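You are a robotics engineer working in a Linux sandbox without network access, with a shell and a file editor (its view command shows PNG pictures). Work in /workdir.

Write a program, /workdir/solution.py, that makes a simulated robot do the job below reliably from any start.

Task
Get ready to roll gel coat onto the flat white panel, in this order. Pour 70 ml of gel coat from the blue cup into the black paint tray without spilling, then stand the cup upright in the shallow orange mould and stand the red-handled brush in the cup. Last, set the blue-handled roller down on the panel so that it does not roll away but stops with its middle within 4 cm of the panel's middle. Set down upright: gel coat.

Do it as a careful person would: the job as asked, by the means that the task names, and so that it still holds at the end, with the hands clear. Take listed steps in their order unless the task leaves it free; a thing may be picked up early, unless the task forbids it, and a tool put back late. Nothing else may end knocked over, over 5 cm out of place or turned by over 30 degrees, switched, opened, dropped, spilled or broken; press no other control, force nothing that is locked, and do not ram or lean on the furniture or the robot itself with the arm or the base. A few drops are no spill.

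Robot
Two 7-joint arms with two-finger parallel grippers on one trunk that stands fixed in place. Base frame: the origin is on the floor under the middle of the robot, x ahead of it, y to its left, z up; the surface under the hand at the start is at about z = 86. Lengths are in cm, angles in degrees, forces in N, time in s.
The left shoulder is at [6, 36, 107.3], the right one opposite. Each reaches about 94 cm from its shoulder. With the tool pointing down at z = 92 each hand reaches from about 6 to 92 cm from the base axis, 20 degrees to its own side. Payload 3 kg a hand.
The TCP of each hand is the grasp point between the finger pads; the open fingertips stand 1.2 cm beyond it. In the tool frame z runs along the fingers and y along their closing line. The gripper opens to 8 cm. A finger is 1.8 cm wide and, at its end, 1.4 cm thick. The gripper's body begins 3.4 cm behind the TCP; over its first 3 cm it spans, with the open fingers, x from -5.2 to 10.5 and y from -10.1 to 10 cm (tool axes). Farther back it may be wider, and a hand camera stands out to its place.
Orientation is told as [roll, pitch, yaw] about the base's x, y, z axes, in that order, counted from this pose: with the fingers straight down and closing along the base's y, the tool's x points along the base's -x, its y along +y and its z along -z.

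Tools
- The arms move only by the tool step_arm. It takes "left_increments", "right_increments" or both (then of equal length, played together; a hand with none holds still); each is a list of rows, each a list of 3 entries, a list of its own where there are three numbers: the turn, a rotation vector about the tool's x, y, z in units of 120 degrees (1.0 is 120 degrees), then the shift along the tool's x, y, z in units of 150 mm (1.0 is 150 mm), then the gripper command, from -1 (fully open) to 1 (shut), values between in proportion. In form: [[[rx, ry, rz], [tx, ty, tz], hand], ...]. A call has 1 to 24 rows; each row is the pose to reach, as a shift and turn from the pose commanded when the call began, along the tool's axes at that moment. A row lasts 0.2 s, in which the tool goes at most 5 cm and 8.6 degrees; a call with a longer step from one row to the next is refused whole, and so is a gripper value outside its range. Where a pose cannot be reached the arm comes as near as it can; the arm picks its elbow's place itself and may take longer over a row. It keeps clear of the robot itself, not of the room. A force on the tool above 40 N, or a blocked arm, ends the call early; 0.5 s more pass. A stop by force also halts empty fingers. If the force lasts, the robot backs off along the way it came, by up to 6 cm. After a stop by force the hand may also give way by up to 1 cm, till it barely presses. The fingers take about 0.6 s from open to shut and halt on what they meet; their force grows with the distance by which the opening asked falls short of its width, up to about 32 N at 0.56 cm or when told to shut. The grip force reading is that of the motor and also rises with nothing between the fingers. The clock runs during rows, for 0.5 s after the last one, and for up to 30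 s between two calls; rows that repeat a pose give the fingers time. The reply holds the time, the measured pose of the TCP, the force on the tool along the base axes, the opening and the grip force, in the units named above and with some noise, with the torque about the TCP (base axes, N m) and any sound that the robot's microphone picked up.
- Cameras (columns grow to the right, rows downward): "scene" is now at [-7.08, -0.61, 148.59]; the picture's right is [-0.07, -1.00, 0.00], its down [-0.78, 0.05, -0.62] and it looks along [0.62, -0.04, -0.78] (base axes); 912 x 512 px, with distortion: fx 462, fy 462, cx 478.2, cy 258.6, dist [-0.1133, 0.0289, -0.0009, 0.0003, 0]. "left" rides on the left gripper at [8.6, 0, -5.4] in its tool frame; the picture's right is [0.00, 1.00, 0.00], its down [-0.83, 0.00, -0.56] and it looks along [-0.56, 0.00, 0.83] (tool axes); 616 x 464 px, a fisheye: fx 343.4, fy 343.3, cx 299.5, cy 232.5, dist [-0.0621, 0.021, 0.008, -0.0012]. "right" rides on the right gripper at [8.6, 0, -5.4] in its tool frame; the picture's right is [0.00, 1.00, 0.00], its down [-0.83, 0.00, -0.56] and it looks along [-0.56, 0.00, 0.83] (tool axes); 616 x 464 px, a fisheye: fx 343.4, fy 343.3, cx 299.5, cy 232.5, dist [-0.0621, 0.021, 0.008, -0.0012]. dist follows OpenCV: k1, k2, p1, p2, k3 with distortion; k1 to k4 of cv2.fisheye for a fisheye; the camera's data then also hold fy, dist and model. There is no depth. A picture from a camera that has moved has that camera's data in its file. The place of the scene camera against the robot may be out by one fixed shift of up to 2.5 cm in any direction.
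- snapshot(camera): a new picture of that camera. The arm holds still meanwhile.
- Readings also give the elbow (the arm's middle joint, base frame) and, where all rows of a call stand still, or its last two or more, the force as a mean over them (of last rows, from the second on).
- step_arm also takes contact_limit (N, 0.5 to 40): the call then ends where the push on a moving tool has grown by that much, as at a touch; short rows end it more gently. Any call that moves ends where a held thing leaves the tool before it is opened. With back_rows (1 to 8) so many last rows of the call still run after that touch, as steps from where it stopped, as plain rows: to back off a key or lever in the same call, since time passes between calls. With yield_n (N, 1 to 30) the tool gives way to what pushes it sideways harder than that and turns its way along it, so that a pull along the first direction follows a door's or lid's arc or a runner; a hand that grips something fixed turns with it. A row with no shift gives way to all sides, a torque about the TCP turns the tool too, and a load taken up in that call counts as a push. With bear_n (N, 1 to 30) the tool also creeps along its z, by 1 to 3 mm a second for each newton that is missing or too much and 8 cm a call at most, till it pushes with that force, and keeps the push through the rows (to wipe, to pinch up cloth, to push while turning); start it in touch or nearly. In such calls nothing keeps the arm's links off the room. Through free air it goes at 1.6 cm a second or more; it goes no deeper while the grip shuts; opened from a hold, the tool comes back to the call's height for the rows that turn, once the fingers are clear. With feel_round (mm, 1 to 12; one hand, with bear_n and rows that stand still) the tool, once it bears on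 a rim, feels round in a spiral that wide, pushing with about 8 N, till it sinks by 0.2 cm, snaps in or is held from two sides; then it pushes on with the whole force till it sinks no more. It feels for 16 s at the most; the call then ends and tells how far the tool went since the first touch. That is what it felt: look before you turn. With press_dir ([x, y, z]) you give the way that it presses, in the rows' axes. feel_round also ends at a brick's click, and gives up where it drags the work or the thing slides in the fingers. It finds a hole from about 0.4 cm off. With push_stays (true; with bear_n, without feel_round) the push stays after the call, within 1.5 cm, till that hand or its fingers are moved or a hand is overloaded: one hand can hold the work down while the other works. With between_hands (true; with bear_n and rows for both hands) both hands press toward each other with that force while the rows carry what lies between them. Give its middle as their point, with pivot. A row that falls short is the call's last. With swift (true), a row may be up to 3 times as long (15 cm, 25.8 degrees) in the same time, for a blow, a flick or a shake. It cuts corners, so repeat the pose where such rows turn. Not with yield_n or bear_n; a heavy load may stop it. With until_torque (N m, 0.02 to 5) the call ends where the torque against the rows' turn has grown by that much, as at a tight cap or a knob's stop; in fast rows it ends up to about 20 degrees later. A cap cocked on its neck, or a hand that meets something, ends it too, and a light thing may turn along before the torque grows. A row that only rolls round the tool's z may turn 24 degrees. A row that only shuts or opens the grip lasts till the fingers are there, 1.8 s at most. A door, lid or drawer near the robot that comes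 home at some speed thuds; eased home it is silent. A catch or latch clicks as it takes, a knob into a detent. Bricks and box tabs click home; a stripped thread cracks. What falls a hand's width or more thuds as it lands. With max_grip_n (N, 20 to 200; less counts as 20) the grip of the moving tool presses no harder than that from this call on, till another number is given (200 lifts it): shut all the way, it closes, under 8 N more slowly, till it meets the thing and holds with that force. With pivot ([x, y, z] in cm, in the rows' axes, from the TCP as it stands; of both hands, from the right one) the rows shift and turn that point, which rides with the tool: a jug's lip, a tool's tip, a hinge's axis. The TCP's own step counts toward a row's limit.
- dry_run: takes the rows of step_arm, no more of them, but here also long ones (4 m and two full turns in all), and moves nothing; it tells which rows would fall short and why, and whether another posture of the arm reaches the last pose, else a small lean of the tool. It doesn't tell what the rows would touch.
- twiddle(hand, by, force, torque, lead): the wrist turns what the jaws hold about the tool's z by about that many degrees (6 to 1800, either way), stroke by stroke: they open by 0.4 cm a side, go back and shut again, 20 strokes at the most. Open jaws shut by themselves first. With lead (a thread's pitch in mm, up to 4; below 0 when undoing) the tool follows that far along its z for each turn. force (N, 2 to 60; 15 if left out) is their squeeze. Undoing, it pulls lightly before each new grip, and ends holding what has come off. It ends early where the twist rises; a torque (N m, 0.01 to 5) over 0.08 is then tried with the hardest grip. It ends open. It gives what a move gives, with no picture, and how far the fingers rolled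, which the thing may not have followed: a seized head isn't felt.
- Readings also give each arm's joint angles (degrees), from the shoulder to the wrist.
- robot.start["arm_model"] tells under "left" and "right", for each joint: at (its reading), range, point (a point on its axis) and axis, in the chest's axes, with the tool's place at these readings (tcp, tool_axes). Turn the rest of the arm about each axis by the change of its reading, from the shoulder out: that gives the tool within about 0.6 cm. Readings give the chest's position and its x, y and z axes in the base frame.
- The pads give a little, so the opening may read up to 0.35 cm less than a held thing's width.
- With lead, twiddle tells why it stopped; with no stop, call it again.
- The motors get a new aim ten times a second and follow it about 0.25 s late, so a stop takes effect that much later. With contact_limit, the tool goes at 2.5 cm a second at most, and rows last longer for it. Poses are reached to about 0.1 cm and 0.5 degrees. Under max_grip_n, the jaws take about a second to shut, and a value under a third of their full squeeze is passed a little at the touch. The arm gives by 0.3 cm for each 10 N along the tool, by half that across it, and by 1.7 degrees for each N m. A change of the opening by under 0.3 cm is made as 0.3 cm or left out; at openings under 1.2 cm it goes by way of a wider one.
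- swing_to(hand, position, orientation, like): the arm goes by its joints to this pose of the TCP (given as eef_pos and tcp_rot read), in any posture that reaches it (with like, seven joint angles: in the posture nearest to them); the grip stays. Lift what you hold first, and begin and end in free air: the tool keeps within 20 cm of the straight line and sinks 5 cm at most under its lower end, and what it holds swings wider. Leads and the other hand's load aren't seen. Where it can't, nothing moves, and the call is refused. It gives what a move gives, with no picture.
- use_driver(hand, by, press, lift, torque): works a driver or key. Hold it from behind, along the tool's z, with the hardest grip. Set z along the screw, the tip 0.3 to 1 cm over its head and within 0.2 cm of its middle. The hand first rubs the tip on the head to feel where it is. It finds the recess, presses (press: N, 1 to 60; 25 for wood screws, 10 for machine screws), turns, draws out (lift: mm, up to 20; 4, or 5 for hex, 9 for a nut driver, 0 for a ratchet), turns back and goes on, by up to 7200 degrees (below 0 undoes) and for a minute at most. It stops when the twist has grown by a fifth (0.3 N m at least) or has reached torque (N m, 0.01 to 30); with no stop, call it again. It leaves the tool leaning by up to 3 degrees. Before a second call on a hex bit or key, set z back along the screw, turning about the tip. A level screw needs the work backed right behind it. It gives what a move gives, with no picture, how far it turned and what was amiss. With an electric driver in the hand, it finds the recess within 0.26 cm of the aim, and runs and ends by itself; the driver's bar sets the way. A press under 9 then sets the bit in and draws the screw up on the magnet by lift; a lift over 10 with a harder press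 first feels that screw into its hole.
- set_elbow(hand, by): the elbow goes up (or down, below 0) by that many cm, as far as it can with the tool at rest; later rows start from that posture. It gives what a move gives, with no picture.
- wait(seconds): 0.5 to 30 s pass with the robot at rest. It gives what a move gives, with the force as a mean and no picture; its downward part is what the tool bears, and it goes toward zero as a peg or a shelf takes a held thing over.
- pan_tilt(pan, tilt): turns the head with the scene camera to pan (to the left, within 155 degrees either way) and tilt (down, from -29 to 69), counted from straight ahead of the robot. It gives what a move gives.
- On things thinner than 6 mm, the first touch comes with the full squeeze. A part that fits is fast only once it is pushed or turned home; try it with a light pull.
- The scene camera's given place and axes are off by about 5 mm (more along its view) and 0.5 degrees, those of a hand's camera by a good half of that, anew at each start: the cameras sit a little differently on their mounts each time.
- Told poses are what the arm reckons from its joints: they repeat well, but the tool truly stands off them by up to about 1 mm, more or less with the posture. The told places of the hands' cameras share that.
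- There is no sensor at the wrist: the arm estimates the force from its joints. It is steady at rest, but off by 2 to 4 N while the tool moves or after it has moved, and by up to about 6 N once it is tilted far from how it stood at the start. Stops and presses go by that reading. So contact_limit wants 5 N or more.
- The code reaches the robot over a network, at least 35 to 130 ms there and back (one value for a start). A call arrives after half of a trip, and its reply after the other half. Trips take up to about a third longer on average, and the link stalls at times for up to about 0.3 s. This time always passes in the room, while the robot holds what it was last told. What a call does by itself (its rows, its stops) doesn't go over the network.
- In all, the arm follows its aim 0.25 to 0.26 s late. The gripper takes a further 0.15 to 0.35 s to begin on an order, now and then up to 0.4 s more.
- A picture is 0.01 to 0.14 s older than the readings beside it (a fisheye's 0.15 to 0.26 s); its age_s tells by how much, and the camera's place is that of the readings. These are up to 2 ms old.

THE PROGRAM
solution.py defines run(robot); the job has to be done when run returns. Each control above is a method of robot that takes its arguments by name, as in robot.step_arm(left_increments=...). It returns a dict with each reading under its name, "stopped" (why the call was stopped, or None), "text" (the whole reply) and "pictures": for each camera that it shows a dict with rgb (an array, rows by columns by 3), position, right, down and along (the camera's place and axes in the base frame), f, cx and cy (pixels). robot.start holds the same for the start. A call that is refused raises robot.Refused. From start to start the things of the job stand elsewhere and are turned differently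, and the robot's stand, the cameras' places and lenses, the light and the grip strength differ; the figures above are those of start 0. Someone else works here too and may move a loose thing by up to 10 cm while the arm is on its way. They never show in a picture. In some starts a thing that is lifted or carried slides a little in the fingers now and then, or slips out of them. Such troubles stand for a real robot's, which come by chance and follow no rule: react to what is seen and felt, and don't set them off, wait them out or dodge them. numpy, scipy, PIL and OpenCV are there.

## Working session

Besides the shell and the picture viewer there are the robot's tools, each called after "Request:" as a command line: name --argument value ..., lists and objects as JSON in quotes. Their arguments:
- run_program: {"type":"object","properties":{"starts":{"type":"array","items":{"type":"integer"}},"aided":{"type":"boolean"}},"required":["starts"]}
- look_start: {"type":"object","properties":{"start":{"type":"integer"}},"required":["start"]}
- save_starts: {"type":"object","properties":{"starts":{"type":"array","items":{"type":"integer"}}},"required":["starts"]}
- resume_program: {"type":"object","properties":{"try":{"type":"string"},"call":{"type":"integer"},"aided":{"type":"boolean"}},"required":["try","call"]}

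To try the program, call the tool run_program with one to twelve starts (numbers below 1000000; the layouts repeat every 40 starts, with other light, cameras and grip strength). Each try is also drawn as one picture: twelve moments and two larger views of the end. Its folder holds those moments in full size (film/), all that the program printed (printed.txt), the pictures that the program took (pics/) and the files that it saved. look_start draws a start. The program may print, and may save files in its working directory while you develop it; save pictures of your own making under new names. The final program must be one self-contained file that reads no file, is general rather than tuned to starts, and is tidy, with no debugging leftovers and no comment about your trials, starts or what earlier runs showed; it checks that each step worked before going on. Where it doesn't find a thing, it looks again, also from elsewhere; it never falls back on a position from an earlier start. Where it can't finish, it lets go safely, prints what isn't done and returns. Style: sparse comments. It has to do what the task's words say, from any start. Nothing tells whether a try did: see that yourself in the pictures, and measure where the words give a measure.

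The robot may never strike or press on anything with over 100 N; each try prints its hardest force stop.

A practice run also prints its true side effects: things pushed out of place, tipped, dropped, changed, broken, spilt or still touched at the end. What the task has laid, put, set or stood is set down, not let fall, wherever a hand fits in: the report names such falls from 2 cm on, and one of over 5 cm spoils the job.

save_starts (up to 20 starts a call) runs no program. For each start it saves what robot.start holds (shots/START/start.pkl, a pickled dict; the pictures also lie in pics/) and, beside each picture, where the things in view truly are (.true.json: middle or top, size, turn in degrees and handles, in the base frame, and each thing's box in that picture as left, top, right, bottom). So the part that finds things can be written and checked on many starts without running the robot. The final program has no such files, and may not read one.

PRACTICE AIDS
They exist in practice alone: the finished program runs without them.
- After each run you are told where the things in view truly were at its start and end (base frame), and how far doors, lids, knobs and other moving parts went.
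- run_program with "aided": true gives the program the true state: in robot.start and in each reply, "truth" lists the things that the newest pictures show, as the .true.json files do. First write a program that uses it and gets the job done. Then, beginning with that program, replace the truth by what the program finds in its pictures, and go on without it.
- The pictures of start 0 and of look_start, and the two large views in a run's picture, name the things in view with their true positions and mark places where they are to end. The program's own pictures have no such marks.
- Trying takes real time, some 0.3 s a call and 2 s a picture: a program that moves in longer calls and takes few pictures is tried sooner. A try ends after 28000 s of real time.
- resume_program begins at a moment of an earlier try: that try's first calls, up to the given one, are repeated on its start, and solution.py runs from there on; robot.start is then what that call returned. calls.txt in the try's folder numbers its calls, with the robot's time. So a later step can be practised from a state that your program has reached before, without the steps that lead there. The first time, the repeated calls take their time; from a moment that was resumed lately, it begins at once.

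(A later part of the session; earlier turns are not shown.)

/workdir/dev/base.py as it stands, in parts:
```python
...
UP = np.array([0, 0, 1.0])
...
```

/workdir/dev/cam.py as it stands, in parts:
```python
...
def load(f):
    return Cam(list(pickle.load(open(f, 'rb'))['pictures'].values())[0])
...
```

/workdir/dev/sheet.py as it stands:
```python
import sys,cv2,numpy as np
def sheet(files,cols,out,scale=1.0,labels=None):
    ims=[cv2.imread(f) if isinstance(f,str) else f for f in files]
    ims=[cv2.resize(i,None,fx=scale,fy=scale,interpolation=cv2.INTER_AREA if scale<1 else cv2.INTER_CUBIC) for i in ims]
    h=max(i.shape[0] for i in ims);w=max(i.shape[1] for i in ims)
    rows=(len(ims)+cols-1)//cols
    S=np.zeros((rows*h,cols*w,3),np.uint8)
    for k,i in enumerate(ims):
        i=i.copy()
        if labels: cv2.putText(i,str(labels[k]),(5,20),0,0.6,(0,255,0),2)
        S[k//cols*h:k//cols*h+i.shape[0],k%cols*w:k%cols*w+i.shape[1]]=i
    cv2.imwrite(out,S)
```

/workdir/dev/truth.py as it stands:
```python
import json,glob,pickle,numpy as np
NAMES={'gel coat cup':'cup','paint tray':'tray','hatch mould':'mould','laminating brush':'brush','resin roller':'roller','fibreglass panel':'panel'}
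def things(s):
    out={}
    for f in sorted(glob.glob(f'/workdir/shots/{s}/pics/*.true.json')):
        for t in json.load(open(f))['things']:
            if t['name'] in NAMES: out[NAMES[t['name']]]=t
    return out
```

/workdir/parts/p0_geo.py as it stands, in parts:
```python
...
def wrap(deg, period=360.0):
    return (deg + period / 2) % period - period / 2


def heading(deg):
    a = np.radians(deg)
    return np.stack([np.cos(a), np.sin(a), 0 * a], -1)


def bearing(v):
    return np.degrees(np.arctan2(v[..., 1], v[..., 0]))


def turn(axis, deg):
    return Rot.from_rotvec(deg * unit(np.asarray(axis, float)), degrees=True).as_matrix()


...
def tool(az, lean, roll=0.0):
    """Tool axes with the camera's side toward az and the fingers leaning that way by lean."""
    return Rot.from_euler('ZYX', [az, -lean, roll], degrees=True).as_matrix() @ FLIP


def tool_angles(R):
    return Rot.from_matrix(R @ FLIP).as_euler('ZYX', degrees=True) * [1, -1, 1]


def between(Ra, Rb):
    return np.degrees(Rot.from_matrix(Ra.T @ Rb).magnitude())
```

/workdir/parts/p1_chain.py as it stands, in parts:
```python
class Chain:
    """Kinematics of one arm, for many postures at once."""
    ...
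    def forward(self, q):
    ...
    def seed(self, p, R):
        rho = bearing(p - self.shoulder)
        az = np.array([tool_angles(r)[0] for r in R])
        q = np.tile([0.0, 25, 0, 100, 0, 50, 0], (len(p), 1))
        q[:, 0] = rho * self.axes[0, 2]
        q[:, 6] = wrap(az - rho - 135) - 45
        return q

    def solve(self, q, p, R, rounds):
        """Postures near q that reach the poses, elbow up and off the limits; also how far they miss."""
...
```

```bash
cd /workdir; python - <<'E'
import sys; sys.path.insert(0,'dev')
from sheet import *
ims=[cv2.imread(f'shots/{s}/pics/000_scene.png')[20:330,440:912] for s in range(20)]
sheet(ims,4,'dev/a.png',0.95,list(range(20)))
E
```

```text
(no output)
```

View /workdir/dev/a.png

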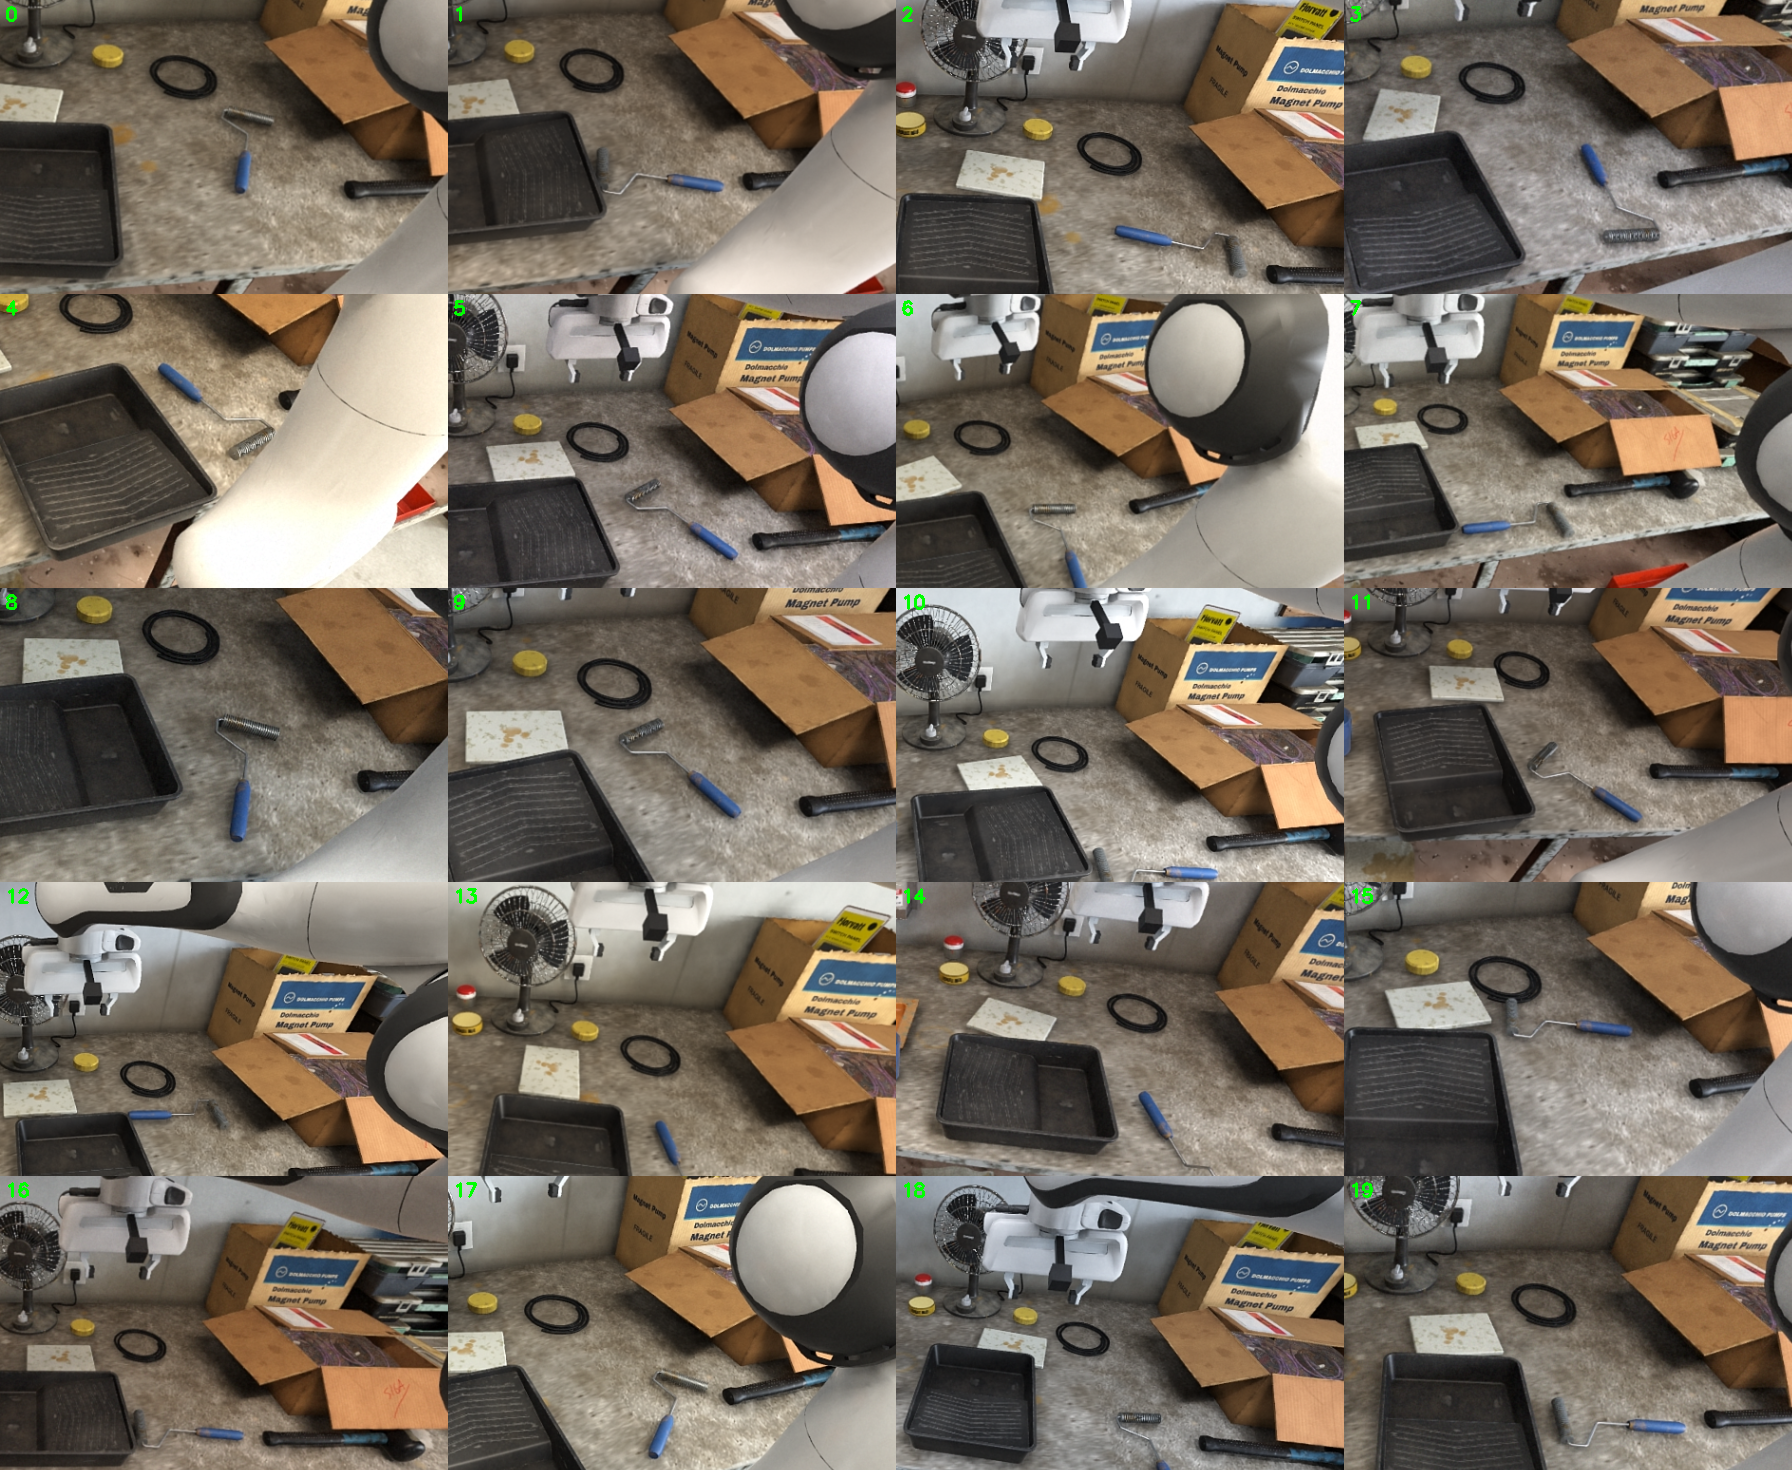

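```bash
cd /workdir; cat > parts/p2_arm.py <<'E'


def grid(*ranges):
    return np.array(list(itertools.product(*ranges)), float)


# Points on the gripper's body, its camera and the wrist, in the tool frame.
BODY = np.r_[grid((-3.2, 0, 3.2), (-9.4, -7, -4.5, 0, 4.5, 7, 9.4), (-3.4,)),
             grid((-3.2, 3.2), (-10.1, 0, 10.1), (-4.2, -7, -10)),
             grid((-5.3,), (-2, 2), (-4.5,)), grid((7, 10.5), (-2.5, 2.5), (-4.3, -8)),
             grid((-4.5, 4.5), (-4.5, 4.5), (-12, -16))]


def finger_points(opening):
    half = opening / 2
    return np.r_[grid((-0.9, 0.9), (-half - 1.4, half + 1.4), (1.2,)), grid((-1, 1), (-half - 2.4, half + 2.4), (-1.5,))]


def gap(points, boxes):
    """Distance from points to the nearest box (x, y, yaw, half length, half width, top) on the bench."""
    least = np.full(points.shape[:-1], 99.0)
    for x, y, yaw, length, width, top in boxes:
        d = (points - [x, y, 0]) @ turn(UP, yaw)
        out = np.stack([abs(d[..., 0]) - length, abs(d[..., 1]) - width, d[..., 2] - top], -1)
        least = np.minimum(least, np.linalg.norm(np.maximum(out, 0), axis=-1) + np.minimum(out.max(-1), 0))
    return least


def line(a, b, step=4.0, spin=7.0):
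    """Poses from a (left out) to b, at most step cm and spin degrees apart."""
    rotation = Rot.from_matrix(a[1].T @ b[1]).as_rotvec()
    n = int(np.ceil(max(1, np.linalg.norm(b[0] - a[0]) / step, between(a[1], b[1]) / spin)))
    return [(a[0] + (b[0] - a[0]) * s, a[1] @ Rot.from_rotvec(rotation * s).as_matrix()) for s in np.arange(1, n + 1) / n]


class Arm:
    def __init__(self, cell, side):
        self.cell, self.robot, self.side = cell, cell.robot, side
        self.chain = Chain(self.robot.start, side)
        self.jaws = -1.0
        self.mount = None

    def reading(self, key):
        return np.array(self.cell.state[f'{self.side}_{key}'], float)

    @property
    def p(self):
        return self.reading('eef_pos')

    @property
    def R(self):
        return Rot.from_euler('xyz', self.reading('tcp_rot'), degrees=True).as_matrix() @ np.diag([-1.0, 1.0, -1.0])

    @property
    def width(self):
        return float(self.reading('gripper_width'))

    def rows(self, poses):
        p, R = self.p, self.R
        return {f'{self.side}_increments': [[(Rot.from_matrix(R.T @ Rk).as_rotvec(degrees=True) / 120).tolist(),
                                             (R.T @ (pk - p) / 15).tolist(), self.jaws] for pk, Rk in poses]}

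    def play(self, poses, **options):
        """Runs through the poses; False if the arm was stopped or fell short."""
        for i in range(0, len(poses), 22):
            part = poses[i:i + 22]
            try:
                self.cell.state = self.robot.step_arm(**self.rows(part), **options)
            except self.robot.Refused as why:
                LOG('refused', why)
                return False
            LOG(self.side, len(part), self.cell.state['clock'], self.p.round(1), tool_angles(self.R).round(1), self.reading('joint angles'), self.reading('contact_force'), self.width, self.cell.state['stopped'], 'miss', (self.p - part[-1][0]).round(2), between(self.R, part[-1][1]).round(1))
            if self.cell.state['stopped'] or np.linalg.norm(self.p - part[-1][0]) > 0.8 or between(self.R, part[-1][1]) > 2.5:
                return False
        return True

    def move(self, p, R=None, step=4.0, spin=7.0, **options):
        return self.play(line((self.p, self.R), (p, self.R if R is None else R), step, spin), **options)

    def set_jaws(self, opening, **options):
        self.jaws = 1 - opening / 4
        self.play([(self.p, self.R)] * 6, **options)

    def reaches(self, poses):
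        reply = self.robot.dry_run(**self.rows(poses))
        LOG('dry', reply['text'])
        return not any('fall short' in key for key in reply)

    def polar(self, p, R, last_joint):
        """Bearing, distance and height from the shoulder, then the tool's angles from that bearing."""
        d = p - self.chain.shoulder
        az, lean, roll = tool_angles(R)
        return np.array([bearing(d), np.hypot(d[0], d[1]), p[2], last_joint + 180 + wrap(az - bearing(d) - last_joint - 180), lean, roll])

    def from_polar(self, x):
        return self.chain.shoulder * [1, 1, 0] + x[1] * heading(x[0]) + x[2] * UP, tool(x[0] + x[3], x[4], x[5])

    def travel(self, p, R, height=116.0, step=4.0, spin=7.0):
        """Up to the height, round at an easy reach, out and down to the pose."""
        q = self.chain.solve(self.chain.seed(p[None], R[None]), p[None], R[None], 25)[0][0]
        a, b = self.polar(self.p, self.R, self.reading('joint angles')[6]), self.polar(p, R, q[6])
        up, down = a.copy(), b.copy()
        up[2], down[2] = max(a[2], height), max(b[2], height)
        stations = [a, up, down, b]
        if abs(a - b)[3:].max() > 30:
            easy = np.clip((a[1] + b[1]) / 2, 48, 58)
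            stations[2:2] = [np.r_[up[0], easy, up[2:]], np.r_[down[0], easy, down[2:]]]
        poses = []
        for s, t in zip(stations, stations[1:]):
            d = t - s
            length = np.linalg.norm([np.radians(d[0]) * max(s[1], t[1]), d[1], d[2]])
            n = int(np.ceil(max(length / step, (abs(d[0] + d[3]) + np.hypot(d[4], d[5])) / spin) - 1e-3))
            poses += [self.from_polar(s + d * k / n) for k in range(1, n + 1)]
        return self.play(poses)

    def rate(self, paths, boxes, opening=8.0):
        """A cost for each path: low with room at the joints and round the hand, infinite if it won't do."""
        P = np.array([[pose[0] for pose in path] for path in paths])
        A = np.array([[pose[1] for pose in path] for path in paths])
        q = self.chain.seed(P[:, 0], A[:, 0])
        miss, margin, room = np.zeros(len(P)), np.full(len(P), 99.0), np.full(len(P), 99.0)
        for k in range(P.shape[1]):
            q, off = self.chain.solve(q, P[:, k], A[:, k], 10 if k else 25)
            miss, margin = np.maximum(miss, off), np.minimum(margin, self.chain.margin(q))
            body, tips = (P[:, k, None] + points @ A[:, k].transpose(0, 2, 1) for points in (BODY, finger_points(opening)))
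            joints = self.chain.forward(q)[2][:, 3:]
            room = np.min([room, gap(np.concatenate([body, tips], 1), boxes).min(1), body[..., 2].min(1) - BENCH,
                           gap(joints, boxes).min(1) - 7, joints[..., 2].min(1) - BENCH - 14], 0)
        cost = 30 / (margin + 1) + 2 / np.maximum(room, 0.01)
        self.info = np.c_[miss, margin, room]
        return np.where((miss < 0.15) & (margin > 2) & (room > 0.3), cost, np.inf)
E
cat > dev/t_plan.py <<'E'
import pickle,time,sys; sys.path.insert(0,'dev')
from truth import things
exec(''.join(open(f'parts/{n}.py').read() for n in ('p0_geo','p1_chain','p2_arm')))
SIZES={'cup': (3.7,3.7,10), 'tray': (17,14,6.5), 'mould': (13.8,10.8,2.6), 'brush': (11,2.6,1.7), 'roller': (13,5.8,2.5), 'panel': (7.5,10,1.2)}
class C: pass
for s in range(20):
    c=C(); c.robot=C(); c.robot.start=c.state=pickle.load(open(f'shots/{s}/start.pkl','rb'))
    L,Rr=Arm(c,'left'),Arm(c,'right'); T=things(s)
    boxes=lambda *skip:[(*t['centre'][:2],t['yaw'],*SIZES[n][:2],86+SIZES[n][2]) for n,t in T.items() if n not in skip]
    t=T['brush']; o=np.array(t['centre']); out=[]
    paths=[]
    for lam in (0,10,20,30):
        p=o-3*heading(t['yaw']); p[2]=87.5; paths.append([(p+12*UP,tool(t['yaw'],lam)),(p,tool(t['yaw'],lam))])
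    L.rate(paths,boxes('brush','cup'),5)
    f=lambda I:' '.join('   x    ' if m>.15 else '%2.0f/%4.1f '%(a,b) for m,a,b in I)
    out.append(f(L.info))
    t=T['roller']; o=np.array(t['centre']); paths=[]
    for side,lam in ((0,0),(0,15),(0,30),(180,0),(180,15),(180,30)):
        p=o-4.5*heading(t['yaw']); p[2]=87.5; R=tool(t['yaw']+side,lam); paths.append([(p+12*UP,R),(p,R)])
    Rr.rate(paths,boxes('roller'),5); out.append(f(Rr.info))
    print('%2d'%s,' | '.join(out))
E
python dev/t_plan.py
```

```text
 0    x        x      0/-3.1   3/-3.8  | 34/-2.5  25/-2.8  20/-3.8  34/-2.5  45/-2.8  58/-3.8 
 1    x        x      2/-3.1   8/-3.8  |  3/-2.5   5/-2.8  10/-3.8     x        x      9/-3.8 
 2  8/-2.5  13/-2.7  18/-3.1  24/-3.8  | 35/-2.5  38/-2.8  42/-3.8     x        x        x    
 3  8/-2.5   3/-2.7     x        x     | 34/-2.5  45/-2.8  57/-3.8   9/-2.5     x     13/-3.8 
 4  2/-2.5     x        x        x     | 30/-2.5  39/-2.8  49/-3.8     x      9/-2.8  14/-3.8 
 5 10/-2.5   9/-2.7  10/-3.1  11/-3.8  |    x        x        x     29/-2.5  37/-2.8  45/-3.8 
 6  0/-2.5     x        x        x     |    x        x        x        x      3/-2.8  13/-3.8 
 7  7/-2.5  15/-2.7  16/-3.1  17/-3.8  |    x     20/-2.8  24/-3.8  18/-2.5     x        x    
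 8    x        x      2/-3.1   9/-3.8  |    x        x        x        x      4/-2.8  14/-3.8 
 9  7/-2.5  10/-2.7  14/-3.1  19/-3.8  |  7/-2.5  13/-2.8  10/-3.8  15/-2.5  23/-2.8  32/-3.8 
10 17/-2.5  24/-2.7  31/-3.1  39/-3.8  | 15/-2.5  21/-2.8  27/-3.8     x        x     16/-3.8 
11 13/-2.5  19/-2.7  25/-3.1  31/-3.8  |  9/-2.5   2/-2.8     x      7/-2.5  12/-2.8  18/-3.8 
12  3/-2.5   7/-2.7  11/-3.1  15/-3.8  | 52/-2.5  54/-2.8  57/-3.8     x        x        x    
13  6/-2.5  11/-2.7  16/-3.1  22/-3.8  | 15/-2.5  26/-2.8  37/-3.8  15/-2.5   7/-2.8   1/-3.8 
14 35/-2.5  42/-2.7  50/-3.1  58/-3.8  | 29/-2.5  40/-2.8  51/-3.8   8/-2.5     x     12/-3.8 
15  7/-2.5  11/-2.7  15/-3.1  20/-3.8  | 34/-2.5  47/-2.8  59/-3.8     x        x     58/-3.8 
16 12/-2.5  14/-2.7  17/-3.1  20/-3.8  | 28/-2.5  30/-2.8  33/-3.8     x     29/-2.8  33/-3.8 
17 15/-2.5  20/-2.7  26/-3.1  33/-3.8  | 15/-2.5   9/-2.8   5/-3.8  15/-2.5  25/-2.8  36/-3.8 
18 19/-2.5  21/-2.7  24/-3.1  28/-3.8  | 14/-2.5   6/-2.8   0/-3.8  14/-2.5  25/-2.8  36/-3.8 
19    x        x        x        x     | 14/-2.5  20/-2.8  26/-3.8     x        x     15/-3.8 
```

```bash
cd /workdir; cat > dev/t_ik.py <<'E'
import pickle,time
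exec(open('parts/p0_geo.py').read()+open('parts/p1_chain.py').read())
np.set_printoptions(suppress=True,linewidth=200)
s=pickle.load(open('shots/0/start.pkl','rb'))
C=Chain(s,'left')
for xy in ((27,30),(22,33),(31,13),(33,27),(38,32),(51,48)):
  print(xy)
  for lam in (0,20,35):
    A=np.arange(-180,180,15.)
    p=np.tile([*xy,87.3],(len(A),1))-3*heading(A); R=np.array([tool(a,lam) for a in A])
    M=[];Q=[];E=[]
    for j5 in (0,70,-70,140,-140):
      for sg in (1,-1):
        q=C.seed(p,R); q[:,4]=j5; q[:,5]=15; q[:,3]=140; q[:,6]=wrap(q[:,6]+sg*j5+45)-45
        q,m=C.solve(q,p+14*UP,R,30); m1=C.margin(q); q,m2=C.solve(q,p,R,12); el=C.forward(q)[2][:,3,2]
        M.append(np.where((np.maximum(m,m2)>.15)|(el<115),-1,np.minimum(m1,C.margin(q)))); Q.append(q)
    M=np.array(M); b=M.argmax(0)
    print('%2d'%lam,' '.join('   x' if c<0 else '%4d'%c for c in M.max(0)))
    print('j5',' '.join('%4d'%Q[k][i,4] for i,k in enumerate(b)))
    print('j6',' '.join('%4d'%Q[k][i,5] for i,k in enumerate(b)))
    print('j3',' '.join('%4d'%Q[k][i,2] for i,k in enumerate(b)))
E
python dev/t_ik.py
```

```text
(27, 30)
 0    x    x    x    x    x    x    x    x    x    x    x    x    x    x    x    x    x    x    x    x    x    x    x    x
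j5    0    0    0    0    0    0   11   44   59  -43  -21    0    0    0    0    0    0    0    0    0    0    0    0    0
j6   29   30   31   34   38   47   63   75   81   93   84   82   82   81   80   79   60   45   38   34   31   30   29   29
j3    0    0    0    0    0    0   10   42   57  -45  -21    0    0    0    0    0    0    0    0    0    0    0    0    0
20    3    2    0    x    x    x    x    x    x    x    x    x    x    x    x    x    x    x    x    x    1    2    4    4
j5    8   14   20   25   33   42   55   31   40  -54  -22   -1  -17  -25  -28  -31  -53  -41  -32  -24  -19  -13   -7    1
j6   47   47   46   44   44   45   56   82   90  136  100   76   78   80   81   83   53   45   44   44   46   47   47   47
j3    7    7    8    7   11   17   28   11   27  -84  -42    0  -11  -13  -11  -11  -26  -16  -10   -6   -7   -6   -5    2
35   14   12    9    6    2    x    x    x    x    x    x    x    x    x    x    x    x    x    2    6   10   12   14   14
j5    6   13   20   27   37   46   58   50   53  -74  -41   -2  -36  -51  -51  -61  -56  -45  -35  -26  -19  -12   -6    0
j6   61   60   59   57   56   54   56   87   83  149  148   69   78   79   83   87   56   54   55   57   59   61   61   62
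j3    2    3    4    5   11   12   20   15   25 -118  -89   -3  -36  -33  -23  -26  -19  -11   -7   -5   -3   -2   -2    2
(22, 33)
 0    x    x    x    x    x    x    x    x    x    x    x    x    x    x    x    x    x    x    x    x    x    x    x    x
j5    0    0    0    0    0    0    0   17   30  -35  -24   -2    0    0    0    0    0    0    0    0    0    0    0    0
j6   81   82   82   83   85   86   88   92  106  119  100   94   94   93   92   91   89   87   86   84   83   82   81   81
j3    0    0    0    0    0    0    0   17   34  -39  -26   -2    0    0    0    0    0    0    0    0    0    0    0    0
20    x    x    x    x    x    x    x    x    x    x    x    x    x    x    x    x    x    x    x    x    x    x    x    x
j5    4   10   17   25   35   36   27   29   33  -57  -35   -4  -19  -31  -32  -31  -28  -27  -43  -30  -21  -14   -7   -1
j6   50   51   52   55   62   90   93   94   95  144  131   92   92   94   95   95   94   93   73   58   53   51   51   50
j3    1    4    7   12   19   20    8    9   15  -81  -59  -10  -14  -20  -16  -11   -8   -9  -26  -15  -10   -6   -3    0
35    4    3    1    x    x    x    x    x    x    x    x    x    x    x    x    x    x    x    x    x    0    2    4    4
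j5    5   11   17   23   32   41   57   42   53  -78  -66  -16  -21  -68  -61  -49  -40  -49  -37  -28  -21  -14   -8   -2
j6   61   61   60   60   60   64   83  101  100  151  179  110  143  120  100  100  101   71   62   60   60   60   61   61
j3    4    5    6    7   11   17   33    9   20 -118 -124  -48   15  -31  -28  -16   -9  -24  -14   -9   -7   -5   -4   -2
(31, 13)
 0   10    9    8    7    5   11    9    9    7    1    1    2    3    4    5    6    8    9   10   11   11   12   12   11
j5    0    0    0    1    2  -82  -66   75   82  -12  -12  -12  -13   -1   -1   -1    3    0    0    0   -1    0    0    0
j6   24   23   23   23   23   75   49   61   75   23   23   23   23   23   23   23   23   23   24   24   24   24   24   24
j3   -1   -2    2    2    5  -87  -80   83   86  -18  -18  -19  -20   -2   -2   -2    8   -2   -1   -1   -7   -1   -1   -1
20   22   19   15   12    8    5    4    2    1    x    x    0    2    4    7   11   14   18   21   23   25   26   25   24
j5   15   21   28   35   45   55  -83   81   97    1  -67  -79  -68  -58  -48  -39  -30  -24  -17  -11   -6    0    4   10
j6   46   43   40   35   31   25   41   18   35   -6   -7    9   17   24   29   34   38   42   45   48   49   50   50   48
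j3    2    2    2    3   10   12  -93   38   74   -3   28  -12  -13  -12  -10   -8   -2   -2   -2    1    1    1   -1   -1
35   31   27   22   17   11    6    1    0    6    5    7    3    0    5   10   15   20   25   30   34   36   37   36   34
j5   19   27   35   45   57   71  -88 -122 -148 -158  151  150  -94  -76  -61  -49  -38  -30  -22  -14   -8   -1    5   12
j6   63   59   54   49   43   37   29    3    7   10    9    0   27   35   42   47   53   58   62   65   67   68   67   66
j3   -1   -1   -1    3    5    7 -106 -105  -89  -59   83   97   -8   -7   -9   -5   -4    1    1    1    1    1   -1   -1
(33, 27)
 0    2    1    1    0    x    x    1    1    x    x    x    x    x    x    x    x    x    x    x    0    1    2    2    2
j5   12   12   13   14    0    0  -82  -77   58  -37  -14    0    0    0    0    0    0    0    0  -13   13   12   12   12
j6   23   23   24   24   23   24   75   65   41   31   28   27   27   26   25   25   24   23   23   24   23   23   23   23
j3   18   18   18   18    0    0  -84  -80   62  -37  -13    0    0    0    0    0    0    0    0  -18   18   18   19   19
20   15   13   11    8    5    2    x    x    x    x    x    x    x    x    x    x    0    3    6   10   12   14   15   16
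j5    7   12   18   25   33   44   50   59   76  -77  -21   -5  -23  -72  -65  -55  -48  -37  -29  -22  -16  -10   -4    1
j6   47   46   44   42   39   37   31   27   29   54   76   62   69   32   26   29   34   37   40   43   45   47   48   48
j3    2    3    3    4    6   16   10   14   33  -79  -33   -4  -17  -33  -18  -13  -16   -8   -5   -4   -3   -2   -2    2
35   25   23   20   16   11    6    1    x    x    x    x    x    0    x    x    x    3    8   13   18   21   24   26   26
j5    8   14   22   30   39   49   62   76   88  -82  -28   -9  153  -39  -85  -69  -56  -44  -34  -26  -18  -11   -5    1
j6   64   62   59   56   52   48   44   39   46  114  120   55    4   75   38   41   46   50   54   58   61   63   64   64
j3   -1   -1    2    3    6    8   11   14   31 -121  -73   -9   84  -32  -19  -11  -10   -6   -4   -3   -2    1    1   -1
(38, 32)
 0    9    8    8    7    6    4    3    5    7    4    6    x    x    x    0    0    2    3    4    6    7    8    8    9
j5    0    0    0   -1   -1    1   11  -82  -77   61   80   -5    0    0  -14  -13  -12  -11    5    6   -1    0   -3   -2
j6   23   23   23   23   23   23   23   75   65   43   70   23   23   23   24   24   23   23   23   23   23   23   23   23
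j3   -2   -2   -2   -2   -2    2   18  -86  -84   73   84   -6    0    0  -18  -18  -18  -18   10   12   -2   -2   -9   -7
20   22   21   20   17   14   10    7    3    3    x    x    x    x    x    x    0    3    6   10   14   17   20   21   22
j5    2    8   13   19   26   33   43   52  -83  -79  -57  -22  -45  -82  -70  -63  -53  -43  -33  -26  -20  -14   -8   -2
j6   49   48   47   44   41   37   33   28   48   22    0    0   -3    4   13   22   28   33   37   41   44   46   48   49
j3    2    2    2    2    2    4   12   13  -94  -86  -52  -15    0   -3   -7  -15  -13  -10   -4   -3   -2   -2   -2   -2
35   33   32   29   26   21   16   10    5    1    x    4    4    4    4    x    1    5   10   15   21   25   29   32   33
j5    3   10   17   24   32   41   52   66   81 -100 -147 -155  156  150 -102  -82  -66  -53  -42  -32  -24  -17  -10   -3
j6   66   65   63   60   56   51   46   40   33   14    4   10   10    4   25   33   40   46   51   55   60   63   65   66
j3   -1   -1   -1   -1    3    3    5    8    9 -106  -93  -71   69   91  -10  -10   -8   -7   -4   -3    1    1    1    1
(51, 48)
 0   35   35   35   34   33   32   31   29   17    1    7   13   12   24   24   24   25   27   28   29   31   32   33   34
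j5    0    0    0    0    0    0    0    0    0    0  -62   80    0    0    0    0    0    0    0    0    0    0    0    0
j6   30   30   30   30   30   29   29   28   28   27   51   75   27   27   27   27   27   27   28   28   29   29   30   30
j3    1    1    1    1    1    1   -1   -1   -1    2  -97   91   -3    1    1    1    1    1    1    1    1    1    1    1
20   50   51   50   48   45   42   38   33   29   25   18   17   13   12   17   19   22   25   29   33   38   42   46   48
j5   -5    0    5   10   15   21   27   33   39   46  -83  -47  -14   -6  -57  -58  -53  -46  -39  -33  -27  -21  -15  -10
j6   58   58   58   56   53   49   44   38   31   25   46    6   -2   -4    2    9   17   25   32   38   44   49   53   56
j3    1    1   -1   -1   -1    0    0    0    0   -1  -98 -108 -115    0  -13   -6    2    1    0    0    0    0    1    1
35   63   64   63   60   56   50   44   37   31   26   20   16   11    4   13   16   21   26   31   37   44   50   56   60
j5   -7    0    7   14   21   28   36   46   57   70   86  107  136 -159 -134 -106   85  -70  -57  -46  -36  -28  -21  -14
j6   77   78   77   74   70   64   58   50   43   34   25   16    7    4    8   16   23   34   43   51   58   64   70   74
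j3    1   -1   -1   -1    0    0    0    0    0    2    2    3   17   44   -1   -2  -72   -2    0    0    0    0    0    1
```

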